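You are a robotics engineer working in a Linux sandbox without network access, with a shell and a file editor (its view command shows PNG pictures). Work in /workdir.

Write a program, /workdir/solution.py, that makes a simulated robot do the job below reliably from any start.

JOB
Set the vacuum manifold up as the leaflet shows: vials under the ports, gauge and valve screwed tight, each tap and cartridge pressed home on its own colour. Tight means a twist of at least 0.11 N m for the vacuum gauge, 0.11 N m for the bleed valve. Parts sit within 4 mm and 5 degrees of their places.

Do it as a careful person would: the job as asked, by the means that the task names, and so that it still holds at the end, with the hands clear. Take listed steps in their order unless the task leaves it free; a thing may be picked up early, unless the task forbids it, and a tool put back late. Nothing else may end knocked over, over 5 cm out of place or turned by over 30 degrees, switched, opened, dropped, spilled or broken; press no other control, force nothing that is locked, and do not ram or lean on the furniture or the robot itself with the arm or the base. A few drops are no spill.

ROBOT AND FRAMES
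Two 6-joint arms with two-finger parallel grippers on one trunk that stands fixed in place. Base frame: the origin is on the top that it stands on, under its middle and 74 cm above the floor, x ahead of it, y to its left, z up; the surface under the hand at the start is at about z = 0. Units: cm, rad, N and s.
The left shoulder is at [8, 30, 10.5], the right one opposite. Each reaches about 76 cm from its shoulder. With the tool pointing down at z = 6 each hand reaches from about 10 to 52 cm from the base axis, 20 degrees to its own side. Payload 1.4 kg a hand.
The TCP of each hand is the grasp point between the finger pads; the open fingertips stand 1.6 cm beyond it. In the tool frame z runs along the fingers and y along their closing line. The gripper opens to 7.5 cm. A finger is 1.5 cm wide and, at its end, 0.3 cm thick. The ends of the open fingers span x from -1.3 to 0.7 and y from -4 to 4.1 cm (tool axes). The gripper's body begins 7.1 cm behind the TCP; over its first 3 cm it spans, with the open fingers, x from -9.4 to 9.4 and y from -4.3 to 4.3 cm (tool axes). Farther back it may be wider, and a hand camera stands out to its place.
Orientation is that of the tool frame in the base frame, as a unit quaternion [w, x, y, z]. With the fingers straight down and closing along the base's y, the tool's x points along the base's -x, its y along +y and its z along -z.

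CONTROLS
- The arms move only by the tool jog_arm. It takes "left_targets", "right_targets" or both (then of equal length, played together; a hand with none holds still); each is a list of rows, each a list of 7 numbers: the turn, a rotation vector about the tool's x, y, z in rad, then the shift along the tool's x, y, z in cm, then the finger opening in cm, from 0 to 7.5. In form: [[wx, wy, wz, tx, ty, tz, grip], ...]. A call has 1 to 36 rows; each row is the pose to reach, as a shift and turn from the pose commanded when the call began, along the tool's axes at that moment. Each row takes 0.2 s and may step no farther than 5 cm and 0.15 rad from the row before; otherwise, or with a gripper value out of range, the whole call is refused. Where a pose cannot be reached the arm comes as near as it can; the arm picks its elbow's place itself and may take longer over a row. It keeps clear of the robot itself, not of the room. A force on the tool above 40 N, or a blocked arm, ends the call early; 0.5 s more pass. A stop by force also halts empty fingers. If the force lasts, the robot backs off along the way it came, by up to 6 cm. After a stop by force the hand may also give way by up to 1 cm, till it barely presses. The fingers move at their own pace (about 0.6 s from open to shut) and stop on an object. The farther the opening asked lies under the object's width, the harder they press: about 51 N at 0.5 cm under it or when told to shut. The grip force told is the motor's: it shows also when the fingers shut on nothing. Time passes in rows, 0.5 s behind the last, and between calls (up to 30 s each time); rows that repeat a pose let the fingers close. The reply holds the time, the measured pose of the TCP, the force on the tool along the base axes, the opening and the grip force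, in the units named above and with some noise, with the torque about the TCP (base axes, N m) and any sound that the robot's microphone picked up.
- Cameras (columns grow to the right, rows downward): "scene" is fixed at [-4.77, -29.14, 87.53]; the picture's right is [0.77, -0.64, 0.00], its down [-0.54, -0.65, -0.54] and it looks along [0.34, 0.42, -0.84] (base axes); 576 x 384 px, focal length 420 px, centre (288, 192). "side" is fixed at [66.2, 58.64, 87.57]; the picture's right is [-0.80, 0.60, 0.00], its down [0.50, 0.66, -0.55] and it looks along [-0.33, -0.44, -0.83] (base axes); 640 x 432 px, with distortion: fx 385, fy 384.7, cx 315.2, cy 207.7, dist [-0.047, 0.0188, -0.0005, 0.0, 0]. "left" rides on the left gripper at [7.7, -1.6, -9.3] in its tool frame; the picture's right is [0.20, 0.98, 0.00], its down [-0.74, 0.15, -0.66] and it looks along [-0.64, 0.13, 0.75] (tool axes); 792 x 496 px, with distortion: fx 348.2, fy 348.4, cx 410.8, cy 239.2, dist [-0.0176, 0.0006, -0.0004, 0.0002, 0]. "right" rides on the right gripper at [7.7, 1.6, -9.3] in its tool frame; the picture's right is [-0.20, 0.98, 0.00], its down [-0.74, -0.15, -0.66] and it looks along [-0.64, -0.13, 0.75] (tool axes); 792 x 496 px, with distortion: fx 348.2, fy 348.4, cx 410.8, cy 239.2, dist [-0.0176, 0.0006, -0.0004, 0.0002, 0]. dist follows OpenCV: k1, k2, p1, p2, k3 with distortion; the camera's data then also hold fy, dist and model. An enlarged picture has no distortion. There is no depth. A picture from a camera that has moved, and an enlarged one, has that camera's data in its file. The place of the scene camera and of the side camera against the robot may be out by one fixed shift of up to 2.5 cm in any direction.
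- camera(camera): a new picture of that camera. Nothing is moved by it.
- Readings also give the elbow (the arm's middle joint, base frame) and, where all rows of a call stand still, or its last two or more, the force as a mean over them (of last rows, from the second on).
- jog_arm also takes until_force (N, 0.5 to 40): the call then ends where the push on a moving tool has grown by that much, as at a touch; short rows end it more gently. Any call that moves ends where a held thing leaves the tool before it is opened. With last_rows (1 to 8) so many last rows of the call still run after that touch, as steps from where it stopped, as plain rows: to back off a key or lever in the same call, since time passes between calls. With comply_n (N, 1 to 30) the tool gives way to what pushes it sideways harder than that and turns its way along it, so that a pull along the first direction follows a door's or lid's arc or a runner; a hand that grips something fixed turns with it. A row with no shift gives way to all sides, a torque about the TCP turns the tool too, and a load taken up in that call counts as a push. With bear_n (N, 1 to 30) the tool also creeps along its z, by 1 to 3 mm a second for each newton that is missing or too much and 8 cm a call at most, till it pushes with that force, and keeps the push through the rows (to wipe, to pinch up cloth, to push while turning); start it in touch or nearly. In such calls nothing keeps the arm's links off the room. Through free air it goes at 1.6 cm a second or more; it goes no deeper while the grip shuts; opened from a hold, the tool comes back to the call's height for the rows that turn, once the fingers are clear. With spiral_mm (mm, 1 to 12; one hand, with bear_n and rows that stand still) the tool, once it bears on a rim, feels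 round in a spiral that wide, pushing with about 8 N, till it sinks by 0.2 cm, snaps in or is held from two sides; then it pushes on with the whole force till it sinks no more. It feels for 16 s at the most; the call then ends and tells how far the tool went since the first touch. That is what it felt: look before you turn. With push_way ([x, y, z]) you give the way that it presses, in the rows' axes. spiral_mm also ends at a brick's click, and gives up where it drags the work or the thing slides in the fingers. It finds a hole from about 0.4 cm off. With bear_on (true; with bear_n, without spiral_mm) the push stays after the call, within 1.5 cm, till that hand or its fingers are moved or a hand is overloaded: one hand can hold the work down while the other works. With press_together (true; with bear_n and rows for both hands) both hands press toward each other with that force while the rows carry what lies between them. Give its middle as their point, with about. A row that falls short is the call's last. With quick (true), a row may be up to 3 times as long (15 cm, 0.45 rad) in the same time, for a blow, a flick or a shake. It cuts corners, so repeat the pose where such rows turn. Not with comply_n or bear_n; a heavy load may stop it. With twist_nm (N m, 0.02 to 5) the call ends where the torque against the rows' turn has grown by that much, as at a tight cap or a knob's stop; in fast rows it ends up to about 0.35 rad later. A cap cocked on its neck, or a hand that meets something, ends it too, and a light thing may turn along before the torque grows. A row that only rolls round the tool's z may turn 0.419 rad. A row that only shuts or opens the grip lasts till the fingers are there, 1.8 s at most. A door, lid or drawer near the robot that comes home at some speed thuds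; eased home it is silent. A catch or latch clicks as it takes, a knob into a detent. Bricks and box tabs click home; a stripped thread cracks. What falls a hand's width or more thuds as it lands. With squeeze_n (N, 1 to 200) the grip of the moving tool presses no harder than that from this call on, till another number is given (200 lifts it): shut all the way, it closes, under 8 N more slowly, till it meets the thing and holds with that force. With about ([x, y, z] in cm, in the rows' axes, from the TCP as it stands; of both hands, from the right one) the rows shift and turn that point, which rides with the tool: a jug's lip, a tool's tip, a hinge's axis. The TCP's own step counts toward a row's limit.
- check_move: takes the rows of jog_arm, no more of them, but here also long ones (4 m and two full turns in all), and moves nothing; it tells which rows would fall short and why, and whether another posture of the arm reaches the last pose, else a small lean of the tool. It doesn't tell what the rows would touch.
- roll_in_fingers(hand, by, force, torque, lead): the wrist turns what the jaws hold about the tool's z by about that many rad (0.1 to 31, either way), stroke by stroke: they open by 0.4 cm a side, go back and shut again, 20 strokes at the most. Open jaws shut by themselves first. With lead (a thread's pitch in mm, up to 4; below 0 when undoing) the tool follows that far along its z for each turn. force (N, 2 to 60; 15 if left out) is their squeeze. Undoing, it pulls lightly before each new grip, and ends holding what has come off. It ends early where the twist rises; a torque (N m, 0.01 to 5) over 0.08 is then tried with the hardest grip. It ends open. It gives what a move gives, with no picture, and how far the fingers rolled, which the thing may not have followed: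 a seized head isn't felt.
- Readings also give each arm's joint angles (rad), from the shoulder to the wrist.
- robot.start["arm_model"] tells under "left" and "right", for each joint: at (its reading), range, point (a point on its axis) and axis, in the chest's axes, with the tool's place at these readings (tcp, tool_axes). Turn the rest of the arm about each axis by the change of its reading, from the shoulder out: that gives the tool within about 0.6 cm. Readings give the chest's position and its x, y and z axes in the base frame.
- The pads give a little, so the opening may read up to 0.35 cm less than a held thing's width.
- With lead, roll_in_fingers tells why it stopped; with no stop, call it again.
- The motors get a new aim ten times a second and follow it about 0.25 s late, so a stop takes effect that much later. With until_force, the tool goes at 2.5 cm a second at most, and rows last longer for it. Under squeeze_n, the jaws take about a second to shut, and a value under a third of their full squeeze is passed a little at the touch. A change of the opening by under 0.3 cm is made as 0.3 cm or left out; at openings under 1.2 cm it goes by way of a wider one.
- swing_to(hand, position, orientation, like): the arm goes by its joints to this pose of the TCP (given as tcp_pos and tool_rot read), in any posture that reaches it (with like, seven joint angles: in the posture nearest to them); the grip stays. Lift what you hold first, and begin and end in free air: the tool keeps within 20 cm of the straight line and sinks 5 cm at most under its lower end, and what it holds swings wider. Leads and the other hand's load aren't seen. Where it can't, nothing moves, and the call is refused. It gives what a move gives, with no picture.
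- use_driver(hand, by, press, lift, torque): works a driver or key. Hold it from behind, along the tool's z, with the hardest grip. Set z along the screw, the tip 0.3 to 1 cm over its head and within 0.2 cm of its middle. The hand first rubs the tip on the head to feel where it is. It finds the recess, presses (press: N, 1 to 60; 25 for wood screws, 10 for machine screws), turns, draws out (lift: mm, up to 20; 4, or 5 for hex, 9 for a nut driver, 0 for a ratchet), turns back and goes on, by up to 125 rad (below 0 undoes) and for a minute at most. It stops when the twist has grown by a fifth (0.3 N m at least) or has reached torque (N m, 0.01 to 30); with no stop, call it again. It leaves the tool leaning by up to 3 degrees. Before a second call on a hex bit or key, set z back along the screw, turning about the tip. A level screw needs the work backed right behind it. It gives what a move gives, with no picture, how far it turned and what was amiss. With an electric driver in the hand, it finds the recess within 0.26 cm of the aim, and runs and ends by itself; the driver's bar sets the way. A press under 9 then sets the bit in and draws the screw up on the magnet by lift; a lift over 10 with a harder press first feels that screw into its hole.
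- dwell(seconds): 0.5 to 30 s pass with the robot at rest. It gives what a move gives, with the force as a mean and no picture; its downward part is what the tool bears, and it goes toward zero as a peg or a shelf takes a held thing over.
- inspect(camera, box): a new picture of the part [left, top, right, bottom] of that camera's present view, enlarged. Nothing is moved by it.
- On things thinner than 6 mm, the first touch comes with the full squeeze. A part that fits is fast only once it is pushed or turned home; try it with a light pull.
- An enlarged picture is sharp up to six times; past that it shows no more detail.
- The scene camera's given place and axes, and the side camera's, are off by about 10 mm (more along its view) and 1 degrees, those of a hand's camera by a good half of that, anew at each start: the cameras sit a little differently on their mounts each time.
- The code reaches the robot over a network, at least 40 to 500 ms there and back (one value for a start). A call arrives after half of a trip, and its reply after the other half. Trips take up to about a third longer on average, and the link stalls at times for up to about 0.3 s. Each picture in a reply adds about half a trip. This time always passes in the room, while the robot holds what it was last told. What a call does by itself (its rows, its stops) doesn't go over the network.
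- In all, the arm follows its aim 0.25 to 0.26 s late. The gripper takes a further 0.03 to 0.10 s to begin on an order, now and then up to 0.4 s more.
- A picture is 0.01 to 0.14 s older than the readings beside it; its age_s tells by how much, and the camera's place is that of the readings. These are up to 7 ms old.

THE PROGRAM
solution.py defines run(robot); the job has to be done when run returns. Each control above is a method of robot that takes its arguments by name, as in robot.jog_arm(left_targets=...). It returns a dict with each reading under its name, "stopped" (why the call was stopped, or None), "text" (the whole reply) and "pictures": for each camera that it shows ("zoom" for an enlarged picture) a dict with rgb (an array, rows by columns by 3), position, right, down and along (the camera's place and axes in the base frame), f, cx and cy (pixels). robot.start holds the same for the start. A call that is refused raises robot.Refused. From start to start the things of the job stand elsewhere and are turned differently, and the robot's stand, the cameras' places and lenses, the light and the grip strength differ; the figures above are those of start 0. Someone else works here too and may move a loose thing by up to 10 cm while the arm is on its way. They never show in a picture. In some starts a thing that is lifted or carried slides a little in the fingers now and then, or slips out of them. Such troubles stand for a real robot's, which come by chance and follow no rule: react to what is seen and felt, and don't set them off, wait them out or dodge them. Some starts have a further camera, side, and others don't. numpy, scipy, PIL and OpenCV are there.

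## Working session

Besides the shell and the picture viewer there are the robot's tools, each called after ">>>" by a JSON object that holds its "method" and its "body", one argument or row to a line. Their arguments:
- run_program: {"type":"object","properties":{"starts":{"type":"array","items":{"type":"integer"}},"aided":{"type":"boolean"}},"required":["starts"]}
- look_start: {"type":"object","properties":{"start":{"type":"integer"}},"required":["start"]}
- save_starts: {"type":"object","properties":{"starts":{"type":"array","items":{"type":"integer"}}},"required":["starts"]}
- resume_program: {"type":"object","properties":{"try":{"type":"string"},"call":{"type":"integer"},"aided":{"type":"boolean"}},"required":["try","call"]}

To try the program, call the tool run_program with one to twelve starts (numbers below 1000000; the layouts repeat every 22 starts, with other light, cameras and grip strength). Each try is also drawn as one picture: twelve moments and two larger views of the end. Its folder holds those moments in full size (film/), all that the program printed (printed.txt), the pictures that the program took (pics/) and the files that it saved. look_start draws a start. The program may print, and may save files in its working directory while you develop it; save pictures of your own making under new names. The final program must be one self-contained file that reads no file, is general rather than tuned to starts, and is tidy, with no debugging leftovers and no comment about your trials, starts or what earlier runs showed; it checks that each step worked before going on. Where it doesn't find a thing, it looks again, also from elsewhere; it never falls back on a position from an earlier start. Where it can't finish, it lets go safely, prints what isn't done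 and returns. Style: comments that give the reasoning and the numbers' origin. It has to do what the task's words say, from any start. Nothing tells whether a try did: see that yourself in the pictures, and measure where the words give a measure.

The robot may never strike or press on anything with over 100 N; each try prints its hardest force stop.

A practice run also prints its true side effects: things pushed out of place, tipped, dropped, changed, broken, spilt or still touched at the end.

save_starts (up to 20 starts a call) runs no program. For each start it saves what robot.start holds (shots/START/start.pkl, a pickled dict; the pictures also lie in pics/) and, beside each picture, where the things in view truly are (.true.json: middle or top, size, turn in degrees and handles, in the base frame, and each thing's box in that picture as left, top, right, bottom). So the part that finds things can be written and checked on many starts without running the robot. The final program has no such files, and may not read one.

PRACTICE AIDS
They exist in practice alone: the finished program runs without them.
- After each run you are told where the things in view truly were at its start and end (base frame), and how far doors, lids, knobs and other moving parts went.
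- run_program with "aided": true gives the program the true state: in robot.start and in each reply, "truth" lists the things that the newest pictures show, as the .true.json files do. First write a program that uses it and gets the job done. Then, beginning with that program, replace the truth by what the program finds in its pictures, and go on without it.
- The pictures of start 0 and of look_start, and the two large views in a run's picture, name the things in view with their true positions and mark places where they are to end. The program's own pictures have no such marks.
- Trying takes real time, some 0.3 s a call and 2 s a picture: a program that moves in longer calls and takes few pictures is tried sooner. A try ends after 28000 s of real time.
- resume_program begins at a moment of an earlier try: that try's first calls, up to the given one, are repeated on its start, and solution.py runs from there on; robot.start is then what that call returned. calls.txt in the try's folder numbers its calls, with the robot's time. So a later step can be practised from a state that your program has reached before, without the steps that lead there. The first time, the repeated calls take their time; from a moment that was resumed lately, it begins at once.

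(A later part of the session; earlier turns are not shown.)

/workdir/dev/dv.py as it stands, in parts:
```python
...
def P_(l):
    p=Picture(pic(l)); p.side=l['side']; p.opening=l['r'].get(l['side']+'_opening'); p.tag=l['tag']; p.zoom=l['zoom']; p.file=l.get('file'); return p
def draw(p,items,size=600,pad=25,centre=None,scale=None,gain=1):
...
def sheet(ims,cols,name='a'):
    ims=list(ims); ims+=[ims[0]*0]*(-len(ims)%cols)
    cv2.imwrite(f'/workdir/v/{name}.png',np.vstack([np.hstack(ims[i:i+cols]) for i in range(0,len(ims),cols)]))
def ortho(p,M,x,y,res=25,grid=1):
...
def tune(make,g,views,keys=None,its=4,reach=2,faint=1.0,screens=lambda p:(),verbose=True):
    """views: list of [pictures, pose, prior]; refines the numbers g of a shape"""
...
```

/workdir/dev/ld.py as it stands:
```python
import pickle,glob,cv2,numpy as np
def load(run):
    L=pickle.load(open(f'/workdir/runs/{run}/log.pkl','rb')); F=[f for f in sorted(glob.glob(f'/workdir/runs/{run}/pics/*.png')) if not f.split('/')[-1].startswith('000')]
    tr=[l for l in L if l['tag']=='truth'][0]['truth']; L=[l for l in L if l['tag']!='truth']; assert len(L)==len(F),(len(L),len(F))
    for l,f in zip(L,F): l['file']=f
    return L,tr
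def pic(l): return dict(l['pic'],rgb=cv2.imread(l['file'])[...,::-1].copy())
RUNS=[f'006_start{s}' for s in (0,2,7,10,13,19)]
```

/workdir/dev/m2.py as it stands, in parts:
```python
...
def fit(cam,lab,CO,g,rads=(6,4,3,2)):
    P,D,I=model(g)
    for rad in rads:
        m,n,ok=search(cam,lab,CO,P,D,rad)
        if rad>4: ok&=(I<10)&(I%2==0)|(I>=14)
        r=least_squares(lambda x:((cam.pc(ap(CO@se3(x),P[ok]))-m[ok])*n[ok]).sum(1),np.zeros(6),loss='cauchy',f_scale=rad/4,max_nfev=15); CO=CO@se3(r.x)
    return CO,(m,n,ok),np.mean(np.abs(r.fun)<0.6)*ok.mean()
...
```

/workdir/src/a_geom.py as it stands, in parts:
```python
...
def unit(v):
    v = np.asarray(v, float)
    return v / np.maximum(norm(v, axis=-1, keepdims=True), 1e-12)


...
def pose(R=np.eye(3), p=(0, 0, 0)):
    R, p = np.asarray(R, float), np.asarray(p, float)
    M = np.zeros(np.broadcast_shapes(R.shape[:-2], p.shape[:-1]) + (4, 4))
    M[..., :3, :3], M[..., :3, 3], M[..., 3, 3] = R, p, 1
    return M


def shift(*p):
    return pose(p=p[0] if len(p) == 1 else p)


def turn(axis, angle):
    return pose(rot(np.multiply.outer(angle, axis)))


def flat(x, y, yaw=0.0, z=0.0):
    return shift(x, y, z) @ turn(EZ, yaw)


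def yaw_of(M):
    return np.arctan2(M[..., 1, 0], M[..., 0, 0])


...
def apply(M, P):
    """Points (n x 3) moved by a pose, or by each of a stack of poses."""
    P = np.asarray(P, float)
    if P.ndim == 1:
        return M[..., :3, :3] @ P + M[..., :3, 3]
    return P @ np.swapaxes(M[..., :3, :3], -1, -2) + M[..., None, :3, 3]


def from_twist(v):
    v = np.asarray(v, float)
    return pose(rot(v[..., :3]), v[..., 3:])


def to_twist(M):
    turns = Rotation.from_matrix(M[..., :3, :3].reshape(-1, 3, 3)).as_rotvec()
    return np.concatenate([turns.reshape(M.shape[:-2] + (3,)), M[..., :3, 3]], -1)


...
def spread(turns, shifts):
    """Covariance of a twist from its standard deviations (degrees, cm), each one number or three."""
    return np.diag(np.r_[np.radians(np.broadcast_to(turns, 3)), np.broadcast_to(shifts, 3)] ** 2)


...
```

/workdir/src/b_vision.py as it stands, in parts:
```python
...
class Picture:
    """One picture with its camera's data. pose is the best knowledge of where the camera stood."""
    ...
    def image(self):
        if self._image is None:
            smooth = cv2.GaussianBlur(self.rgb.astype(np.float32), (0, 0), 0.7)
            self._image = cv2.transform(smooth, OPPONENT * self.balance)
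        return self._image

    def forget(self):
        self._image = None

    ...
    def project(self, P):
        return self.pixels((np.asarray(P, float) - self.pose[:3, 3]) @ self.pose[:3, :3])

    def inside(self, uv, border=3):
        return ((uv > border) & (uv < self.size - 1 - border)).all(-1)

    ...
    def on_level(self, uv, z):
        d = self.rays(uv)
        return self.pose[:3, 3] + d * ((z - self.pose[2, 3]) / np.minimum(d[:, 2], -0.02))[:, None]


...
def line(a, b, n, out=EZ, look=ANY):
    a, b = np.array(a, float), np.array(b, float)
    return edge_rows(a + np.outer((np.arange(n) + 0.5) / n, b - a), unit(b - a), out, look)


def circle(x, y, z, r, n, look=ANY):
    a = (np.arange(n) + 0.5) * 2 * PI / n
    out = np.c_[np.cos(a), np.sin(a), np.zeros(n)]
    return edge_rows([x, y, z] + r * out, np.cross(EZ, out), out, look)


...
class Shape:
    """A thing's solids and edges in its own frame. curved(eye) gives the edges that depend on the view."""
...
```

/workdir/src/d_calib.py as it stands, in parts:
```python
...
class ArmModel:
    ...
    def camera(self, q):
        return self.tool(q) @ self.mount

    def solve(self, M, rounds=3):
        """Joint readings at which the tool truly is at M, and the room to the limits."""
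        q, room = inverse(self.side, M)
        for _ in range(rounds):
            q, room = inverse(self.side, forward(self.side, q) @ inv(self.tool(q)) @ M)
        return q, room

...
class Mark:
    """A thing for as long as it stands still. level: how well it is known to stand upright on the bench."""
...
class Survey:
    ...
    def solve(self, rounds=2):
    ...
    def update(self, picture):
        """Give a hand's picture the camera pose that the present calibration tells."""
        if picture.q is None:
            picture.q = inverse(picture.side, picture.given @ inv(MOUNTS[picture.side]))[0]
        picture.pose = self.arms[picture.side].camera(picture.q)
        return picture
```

View /workdir/v/a.png

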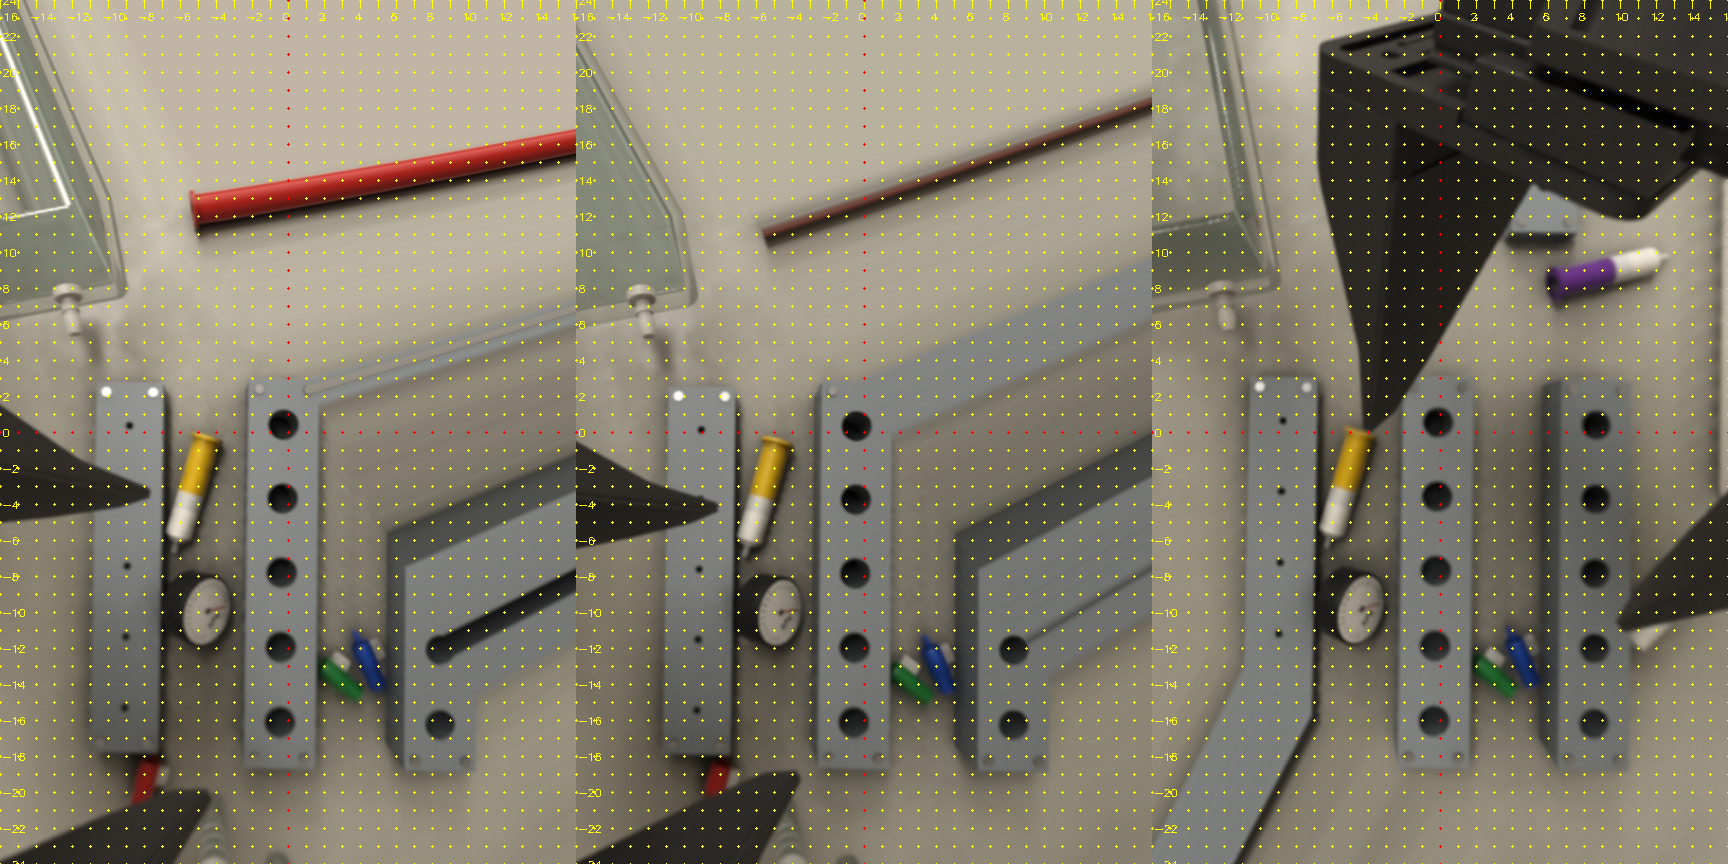

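```bash
cd /workdir/dev; cat > g2.py <<'E'
from dv import *
from g1 import cover
B0=dict(h1=4.4,h2=4.4,h0=2.0,h3=2.0,x0=-9.,x2=9.,y0=0.,y2=0.,p=4.2,p0=4.2,r1=.85,r2=.8,r0=.22,w=2.,w0=2.,l=11.,l0=11.,x3=6.5,y3=27.,p3=4.,r3=.55,w3=2.,l3=7.5)
def holes(g):
    return np.array([[g['x0'],g['y0']+k*g['p0'],g['h0'],g['r0']] for k in range(-2,3)]+[[0,k*g['p'],g['h1'],g['r1']] for k in range(-2,3)]+[[g['x2'],g['y2']+k*g['p'],g['h2'],g['r2']] for k in range(-2,3)]+[[g['x3'],g['y3']+k*g['p3'],g['h3'],g['r3']] for k in(-1,1)])
def blocks(**g):
    S=[];E=[]
    for x,y,w,l,h in((g['x0'],g['y0'],g['w0'],g['l0'],g['h0']),(0,0,g['w'],g['l'],g['h1']),(g['x2'],g['y2'],g['w'],g['l'],g['h2']),(g['x3'],g['y3'],g['w3'],g['l3'],g['h3'])):
        S.append(box((x-w,x+w),(y-l,y+l),(0,h)))
        for z in(h,):
          for s in(-1,1): E+=[line([x+s*w,y-l+.3,z],[x+s*w,y+l-.3,z],14,s*EX),line([x-w+.3,y+s*l,z],[x+w-.3,y+s*l,z],4,s*EY)]
    E+=[circle(x,y,z,r,20 if r>.4 else 8,DARK) for x,y,z,r in holes(g)]
    return Shape(S,E)
def dark_spots(p):
    g=p.image[...,0]; ground=cv2.morphologyEx(g,cv2.MORPH_CLOSE,np.ones((41,41),np.uint8))
    dark=cv2.morphologyEx(g,cv2.MORPH_CLOSE,np.ones((3,3),np.uint8))
    out=[]
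    for level in(0.3,0.45):
      for c in cv2.findContours((dark<level*ground).astype(np.uint8),cv2.RETR_LIST,cv2.CHAIN_APPROX_NONE)[0]:
        if 14<len(c)<200:
            (u,v),(a,b),_=cv2.fitEllipse(c)
            if a>0.3*b and abs(cv2.contourArea(c)/(PI/4*a*b)-1)<0.1 and all(np.hypot(u-o[0],v-o[1])>4 for o in out): out.append((u,v,b))
    return np.array(out).reshape(-1,3)
def find(p,g,near=None):
    s=dark_spots(p)
    if len(s)<3: return None
    P=p.on_level(s[:,:2],4.4); d=s[:,2]/p.f*((P-p.pose[:3,3])@p.pose[:3,2]); k=(d>1.0)&(d<2.6); P=P[k];s=s[k]; H=holes(g)[5:15,:3]; C=[]
    for i in range(len(P)):
        for j in range(len(P)):
            v=P[j]-P[i]
            if not 3<norm(v)<5.6 or v[1]<0.85*norm(v): continue
            for a in(0,1,2,3,5,6,7,8):
                R=turn(EZ,np.arctan2(-v[0],v[1])); M=shift(P[i])@R@shift(-H[a]); sc=norm(v)/4.2
                if near is not None and norm((M[:3,3]-near)[:2])>8: continue
                D=norm(((H-H[a])*sc@R[:3,:3].T+P[i])[:,None]-P,axis=2); m=D.min(1)<1.0
                key=tuple(np.where(m,D.argmin(1),-1))
                if m.sum()>=3 and key not in[c[1] for c in C]: C.append((m.sum(),key,M))
    C.sort(key=lambda c:-c[0]); best=None; sh=blocks(**g)
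    for n,key,M in C[:5]:
        if n<C[0][0]-1: break
        key=np.array(key); m=key>=0; M0=M
        from scipy.optimize import least_squares
        x=least_squares(lambda x:np.r_[(p.project(apply(M@from_twist(x),H[m]))-s[key[m],:2]).ravel(),x/[.05,.05,.1,2,2,2]],np.zeros(6)).x
        f=fit(sh,M@from_twist(x),[p],spread(2,1),(4,3,2,2))
        if best is None or f.score*f.seen**.5>best.score*best.seen**.5: best=f
    return best
if __name__=='__main__':
  V=[]; SS=pickle.load(open('S1.pkl','rb'))
  for r in RUNS:
    L,tr=load(r); S,mk=SS[r]; n=0
    for l in L:
        if l['tag']!='cal blocks': continue
        p=S.update(P_(l)); f=find(p,B0); p.forget()
        if f is not None and f.seen>150: V.append((r,p,f)); n+=1
    print(r,n,np.median([f.pose[:3,3] for q,p,f in V if q==r],0),np.array([f.score for q,p,f in V if q==r]).round(2))
  V.sort(key=lambda v:-v[2].score); W=[[[p],f.pose,spread(3,2)] for r,p,f in V[:60]]
  g=tune(blocks,B0,W,[k for k in B0 if k not in('p','h1')],5,4); g=tune(blocks,g,W,[k for k in B0 if k not in('p','h1')],3,2); print(g)
  sheet([draw(w[0][0],[(blocks(**g),w[1])]) for w in W[::10]],3)
E
rm -f ../v/*.png; time python3 g2.py
```

```text
006_start0 33 [39.472 -6.881 -2.133] [0.57 0.58 0.61 0.64 0.57 0.61 0.55 0.47 0.41 0.54 0.68 0.6  0.6  0.83 0.75 0.84 0.86 0.8  0.83 0.87 0.75 0.7  0.75 0.79 0.8  0.6  0.67 0.67 0.66
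 0.63 0.66 0.6  0.61]
006_start2 29 [ 38.397 -37.274  -1.101] [0.75 0.68 0.68 0.7  0.64 0.61 0.6  0.65 0.61 0.61 0.61 0.57 0.45 0.46 0.49 0.66 0.68 0.6  0.58 0.53 0.66 0.7  0.68 0.72 0.78 0.74 0.76 0.81 0.68]
006_start7 31 [ 39.245 -17.034  -1.849] [0.71 0.73 0.7  0.64 0.55 0.61 0.67 0.71 0.56 0.59 0.46 0.53 0.57 0.55 0.54 0.56 0.65 0.54 0.57 0.66 0.66 0.5  0.42 0.41 0.49 0.61 0.75 0.59 0.59
 0.62 0.76]
006_start10 33 [38.976 -7.235 -1.12 ] [0.65 0.5  0.52 0.51 0.71 0.65 0.73 0.71 0.74 0.67 0.7  0.65 0.76 0.67 0.63 0.74 0.81 0.72 0.79 0.54 0.65 0.61 0.34 0.29 0.56 0.61 0.58 0.61 0.54
 0.57 0.48 0.6  0.57]
006_start13 31 [ 39.305 -17.329  -1.483] [0.61 0.74 0.7  0.64 0.64 0.6  0.61 0.69 0.54 0.46 0.46 0.52 0.56 0.56 0.58 0.64 0.62 0.7  0.45 0.58 0.56 0.48 0.7  0.68 0.39 0.59 0.46 0.47 0.52
 0.43 0.45]
006_start19 32 [ 39.31  -37.201  -0.41 ] [0.8  0.8  0.73 0.67 0.69 0.7  0.7  0.74 0.61 0.69 0.64 0.69 0.76 0.72 0.82 0.76 0.77 0.77 0.77 0.8  0.8  0.71 0.67 0.61 0.59 0.65 0.63 0.65 0.62
 0.61 0.68 0.5 ]
score [0.777 0.874 0.96 ] {'h2': (4.356, 0.019), 'h0': (2.75, 0.022), 'h3': (1.745, 0.035), 'x0': (-8.982, 0.006), 'x2': (8.99, 0.005), 'y0': (0.004, 0.006), 'y2': (0.0, 0.005), 'p0': (4.2, 0.004), 'r1': (0.805, 0.001), 'r2': (0.766, 0.002), 'r0': (0.157, 0.003), 'w': (2.013, 0.003), 'w0': (2.031, 0.003), 'l': (11.013, 0.005), 'l0': (11.004, 0.011), 'x3': (6.562, 0.025), 'y3': (26.835, 0.023), 'p3': (3.982, 0.026), 'r3': (0.471, 0.018), 'w3': (2.179, 0.015), 'l3': (7.383, 0.021)}
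score [0.807 0.936 0.966] {'h2': (4.442, 0.019), 'h0': (2.929, 0.019), 'h3': (1.629, 0.047), 'x0': (-8.975, 0.005), 'x2': (8.99, 0.006), 'y0': (-0.001, 0.006), 'y2': (0.002, 0.005), 'p0': (4.2, 0.003), 'r1': (0.805, 0.001), 'r2': (0.766, 0.002), 'r0': (0.171, 0.002), 'w': (2.022, 0.003), 'w0': (2.024, 0.003), 'l': (11.017, 0.006), 'l0': (11.023, 0.008), 'x3': (6.652, 0.035), 'y3': (26.859, 0.031), 'p3': (4.037, 0.035), 'r3': (0.446, 0.028), 'w3': (2.233, 0.02), 'l3': (7.355, 0.029)}
{'h1': 4.4, 'h2': 4.442, 'h0': 2.929, 'h3': 1.629, 'x0': -8.975, 'x2': 8.99, 'y0': -0.001, 'y2': 0.002, 'p': 4.2, 'p0': 4.2, 'r1': 0.805, 'r2': 0.766, 'r0': 0.171, 'w': 2.022, 'w0': 2.024, 'l': 11.017, 'l0': 11.023, 'x3': 6.652, 'y3': 26.859, 'p3': 4.037, 'r3': 0.446, 'w3': 2.233, 'l3': 7.355}
real	0m23.784s
user	0m21.042s
sys	0m1.674s
```

View /workdir/v/a.png

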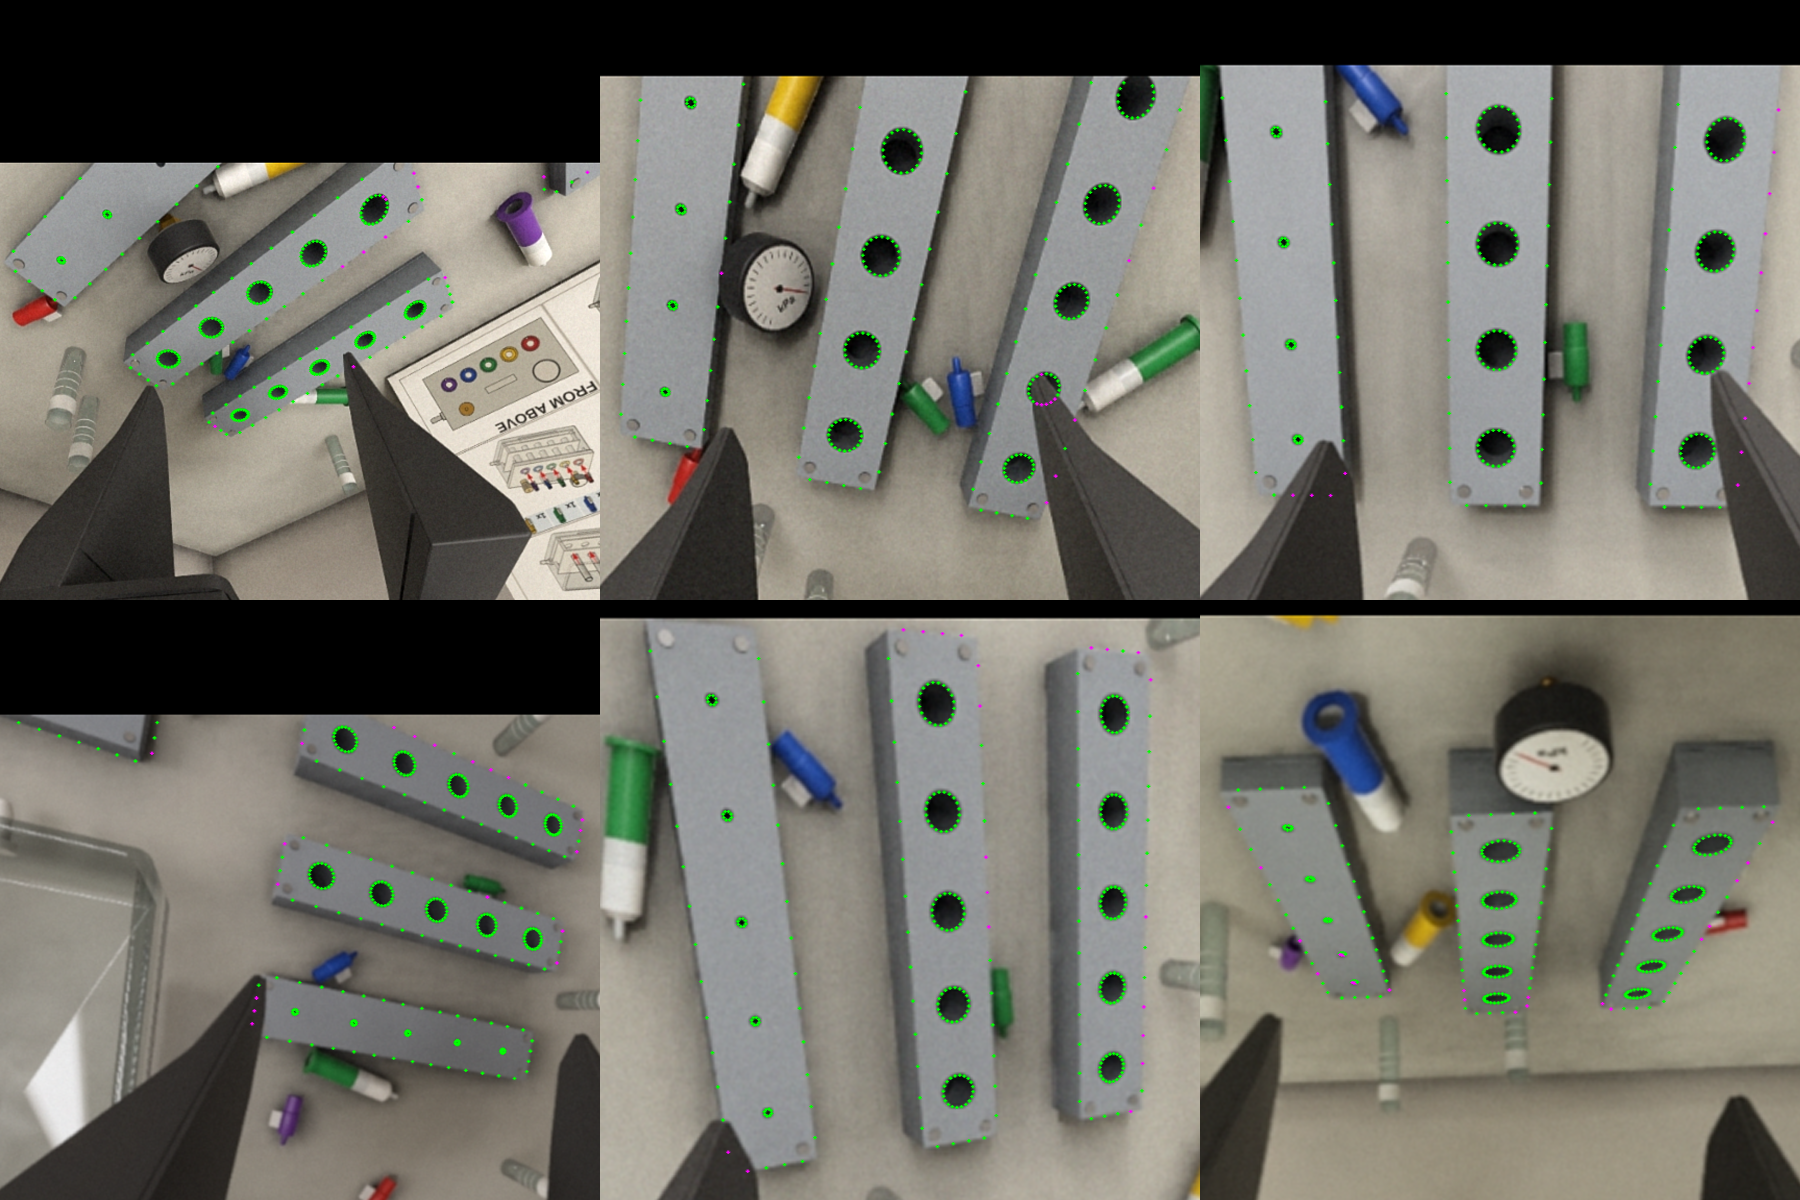

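```bash
cd /workdir/dev; cat > g3.py <<'E'
from g2 import *
B1={**B0,'h1':3.0,'h2':3.0,'h0':1.5,'r1':.81,'r2':.77,'r0':.17,'h3':1.5}
def blocks3(**g):
    s=blocks(**g); k=s.edges[:,1]<15; return Shape(s.solids,[s.edges[k]])
if __name__=='__main__':
  SS=pickle.load(open('S1.pkl','rb')); out={}; ims=[]; W=[]
  for r in RUNS:
    L,tr=load(r); S,mk=SS[r]; bm=None; ps=[]; mk.level=(0.05,3,3.6)
    for l in L:
        if l['tag']!='cal blocks': continue
        p=S.update(P_(l)); f=find(p,B1)
        if f is not None and f.seen>100: ps.append((p,fit(blocks3(**B1),f.pose,[p],spread(2,1),(3,2,2))))
        p.forget()
    med=np.median([f.pose[:3,3] for p,f in ps],0); bm=Mark(flat(*med[:2]),(0.01,0.01,0))
    for p,f in ps:
        if norm(f.pose[:2,3]-med[:2])<4 and f.score>.55: S.add(p,bm,f)
    S.solve(8)
    for s in SIDES:
        E=np.array([to_twist(inv(S.arms[s].camera(q)@seen)@m.pose) for q,m,seen,_ in S.sightings[s]])
        print(r,s,len(E),np.degrees(np.median(abs(E[:,:3]),0)),np.median(abs(E[:,3:]),0),S.arms[s].x[42:],S.arms[s].x[:6])
    print(bm.pose[:3,3],np.degrees(yaw_of(bm.pose)),mk.pose[:3,3],tr['manifold cover']['centre'])
    out[r]=(S,mk,bm)
    al=[S.update(P_(l)) for l in L if not l['zoom'] and l['side'] in SIDES]; c=apply(bm.pose,[6.5,27,1.5])
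    al=[p for p in al if p.inside(p.project(c),60) and p.project(c)[1]<230]; al.sort(key=lambda p:-unit(p.pose[:3,3]-c)[2])
    if al: ims.append(ortho(al[0],bm.pose@shift(0,0,1.5),(0,14),(16,38),30))
    W+=[[[p],p.pose@seen,spread(.3,.1)] for p,seen in [(S.update(p),inv(p.pose)@f.pose) for p,f in ps if f.score>.7 and norm(f.pose[:2,3]-med[:2])<4][:0]]
  pickle.dump(out,open('S2.pkl','wb')); sheet(ims[:4],4)
E
rm -f ../v/*.png; time python3 g3.py
```

```text
006_start0 left 19 [0.147 0.168 0.068] [0.034 0.042 0.021] [ 0.004 -0.009  0.009] [ 0.002 -0.014  0.011  0.044  0.109 -0.222]
006_start0 right 24 [0.083 0.109 0.135] [0.04  0.05  0.023] [ 0.001 -0.002  0.008] [-0.004 -0.016 -0.    -0.049 -0.11  -0.178]
[40.255 -7.365  0.   ] -0.39940915912212377 [25.962 43.436  2.972] [24.9, 43.5, 3.1]
006_start2 left 22 [0.33  0.13  0.117] [0.027 0.034 0.034] [ 0.011 -0.001  0.007] [-0.006 -0.014  0.    -0.028 -0.217 -0.613]
006_start2 right 25 [0.102 0.123 0.127] [0.024 0.037 0.028] [0.02  0.002 0.011] [-0.005 -0.026 -0.005  0.012  0.222 -0.222]
[ 39.033 -36.94    0.   ] -0.29880115806241747 [23.747 13.869  2.969] [24.1, 13.9, 3.1]
006_start7 left 15 [0.097 0.088 0.137] [0.035 0.028 0.026] [0.012 0.005 0.015] [ 0.003 -0.027  0.016  0.126 -0.097 -0.327]
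006_start7 right 23 [0.098 0.119 0.081] [0.026 0.049 0.024] [ 0.009 -0.002  0.009] [-0.004 -0.019  0.016 -0.138  0.097 -0.179]
[ 39.394 -16.364   0.   ] 1.2241362595674974 [17.876 43.104  3.226] [18.8, 42.6, 3.1]
006_start10 left 19 [0.159 0.226 0.13 ] [0.041 0.039 0.059] [-0.001  0.001  0.005] [-0.008 -0.019  0.017  0.147 -0.17  -0.344]
006_start10 right 22 [0.073 0.115 0.196] [0.064 0.053 0.049] [ 0.008 -0.006  0.002] [-0.003 -0.007  0.019 -0.151  0.172  0.364]
[40.254 -6.328  0.   ] 1.2504517387637493 [26.437 53.367  2.788] [27.4, 52.8, 3.1]
006_start13 left 22 [0.22 0.16 0.11] [0.024 0.033 0.032] [ 0.002 -0.008  0.01 ] [ 0.    -0.015 -0.003 -0.034  0.038 -0.509]
006_start13 right 23 [0.107 0.16  0.105] [0.021 0.054 0.022] [ 0.012 -0.01   0.007] [-0.003 -0.009 -0.003  0.023 -0.037 -0.356]
[ 39.583 -16.923   0.   ] 0.27205999129806135 [26.272 29.137  2.987] [26.3, 29.1, 3.1]
006_start19 left 17 [0.177 0.188 0.117] [0.027 0.046 0.035] [ 0.009 -0.003  0.013] [ 0.008 -0.025 -0.012 -0.101  0.039 -0.432]
006_start19 right 28 [0.137 0.111 0.128] [0.06  0.064 0.057] [ 0.003 -0.001  0.011] [ 0.002 -0.023 -0.009  0.083 -0.043 -0.282]
[ 38.88  -37.335   0.   ] -0.38486897973767814 [18.029 12.685  3.329] [18.2, 12.9, 3.1]
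real	0m24.341s
user	0m23.758s
sys	0m0.372s
```

View /workdir/v/a.png

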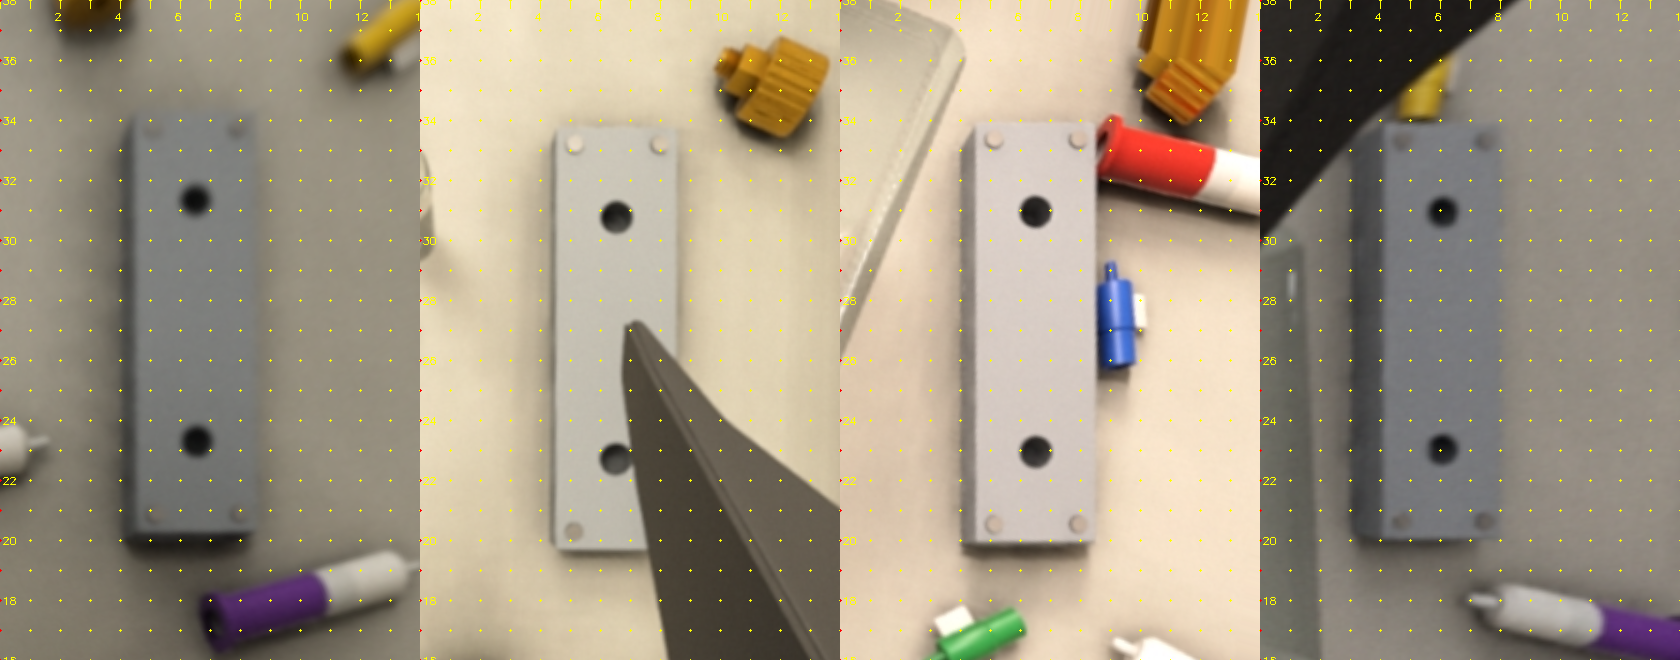

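```bash
cd /workdir/dev; cat > g4.py <<'E'
from dv import *
SS=pickle.load(open('S2.pkl','rb'))
def views(name,lo,hi,n,dmax=45,runs=RUNS):
    out=[]
    for r in runs:
        L,tr=load(r); S,mk,bm=SS[r]
        if name not in tr: continue
        c=np.array(tr[name]['centre'])
        for l in L:
            if l['zoom'] or l['side'] not in SIDES or l['tag']=='hand': continue
            p=Picture(dict(l['pic'],rgb=np.zeros((496,792,3),np.uint8)),1); p.side=l['side']; S.update(p)
            v=p.pose[:3,3]-c; e=np.degrees(np.arcsin(unit(v)[2])); u=p.project(c)
            if lo<e<hi and norm(v)<dmax and 200<u[0]<600 and 70<u[1]<200 and v@p.pose[:3,2]<0: out.append((norm(v),r,l,c,tr[name]))
    out.sort(key=lambda o:o[0]); return [(SS[r][0].update(P_(l)),c,t,r) for d,r,l,c,t in out[:n]]
def upright(p,c,half=13,size=(900,560)):
    z=unit(c-p.pose[:3,3]); x=unit(np.cross(z,EZ)); y=np.cross(z,x); X,Y=np.meshgrid(np.arange(size[0])-size[0]/2,np.arange(size[1])-size[1]/2)
    P=c+(X[...,None]*x+Y[...,None]*y)*2*half/size[0]
    return cv2.remap(np.ascontiguousarray(p.rgb[...,::-1]),p.project(P).astype(np.float32),None,cv2.INTER_CUBIC)
if __name__=='__main__':
    sheet([upright(p,c) for p,c,t,r in views('manifold cover',10,40,2)+views('manifold tube rack',10,45,4)],2)
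    print(load(RUNS[0])[1]['manifold cover'],load(RUNS[0])[1]['manifold tube rack'],load(RUNS[0])[1]['manifold tank'])
E
rm -f ../v/*.png; time python3 g4.py
```

```text
{'name': 'manifold cover', 'centre': [24.9, 43.5, 3.1], 'size': [22.5, 11.5, 6.2], 'yaw': -174.0, 'tilt': 0, 'foot_top_z': [0.0, 6.2]} {'name': 'manifold tube rack', 'centre': [54.7, 51.1, 4.4], 'size': [20.7, 9.7, 8.8], 'yaw': 161.0, 'tilt': 0, 'foot_top_z': [0.0, 8.8]} {'name': 'manifold tank', 'centre': [22.6, 18.2, 5.0], 'size': [25.1, 11.5, 10.0], 'yaw': -78.0, 'tilt': 0, 'foot_top_z': [0.0, 10.0]}
real	0m1.256s
user	0m1.092s
sys	0m0.158s
```

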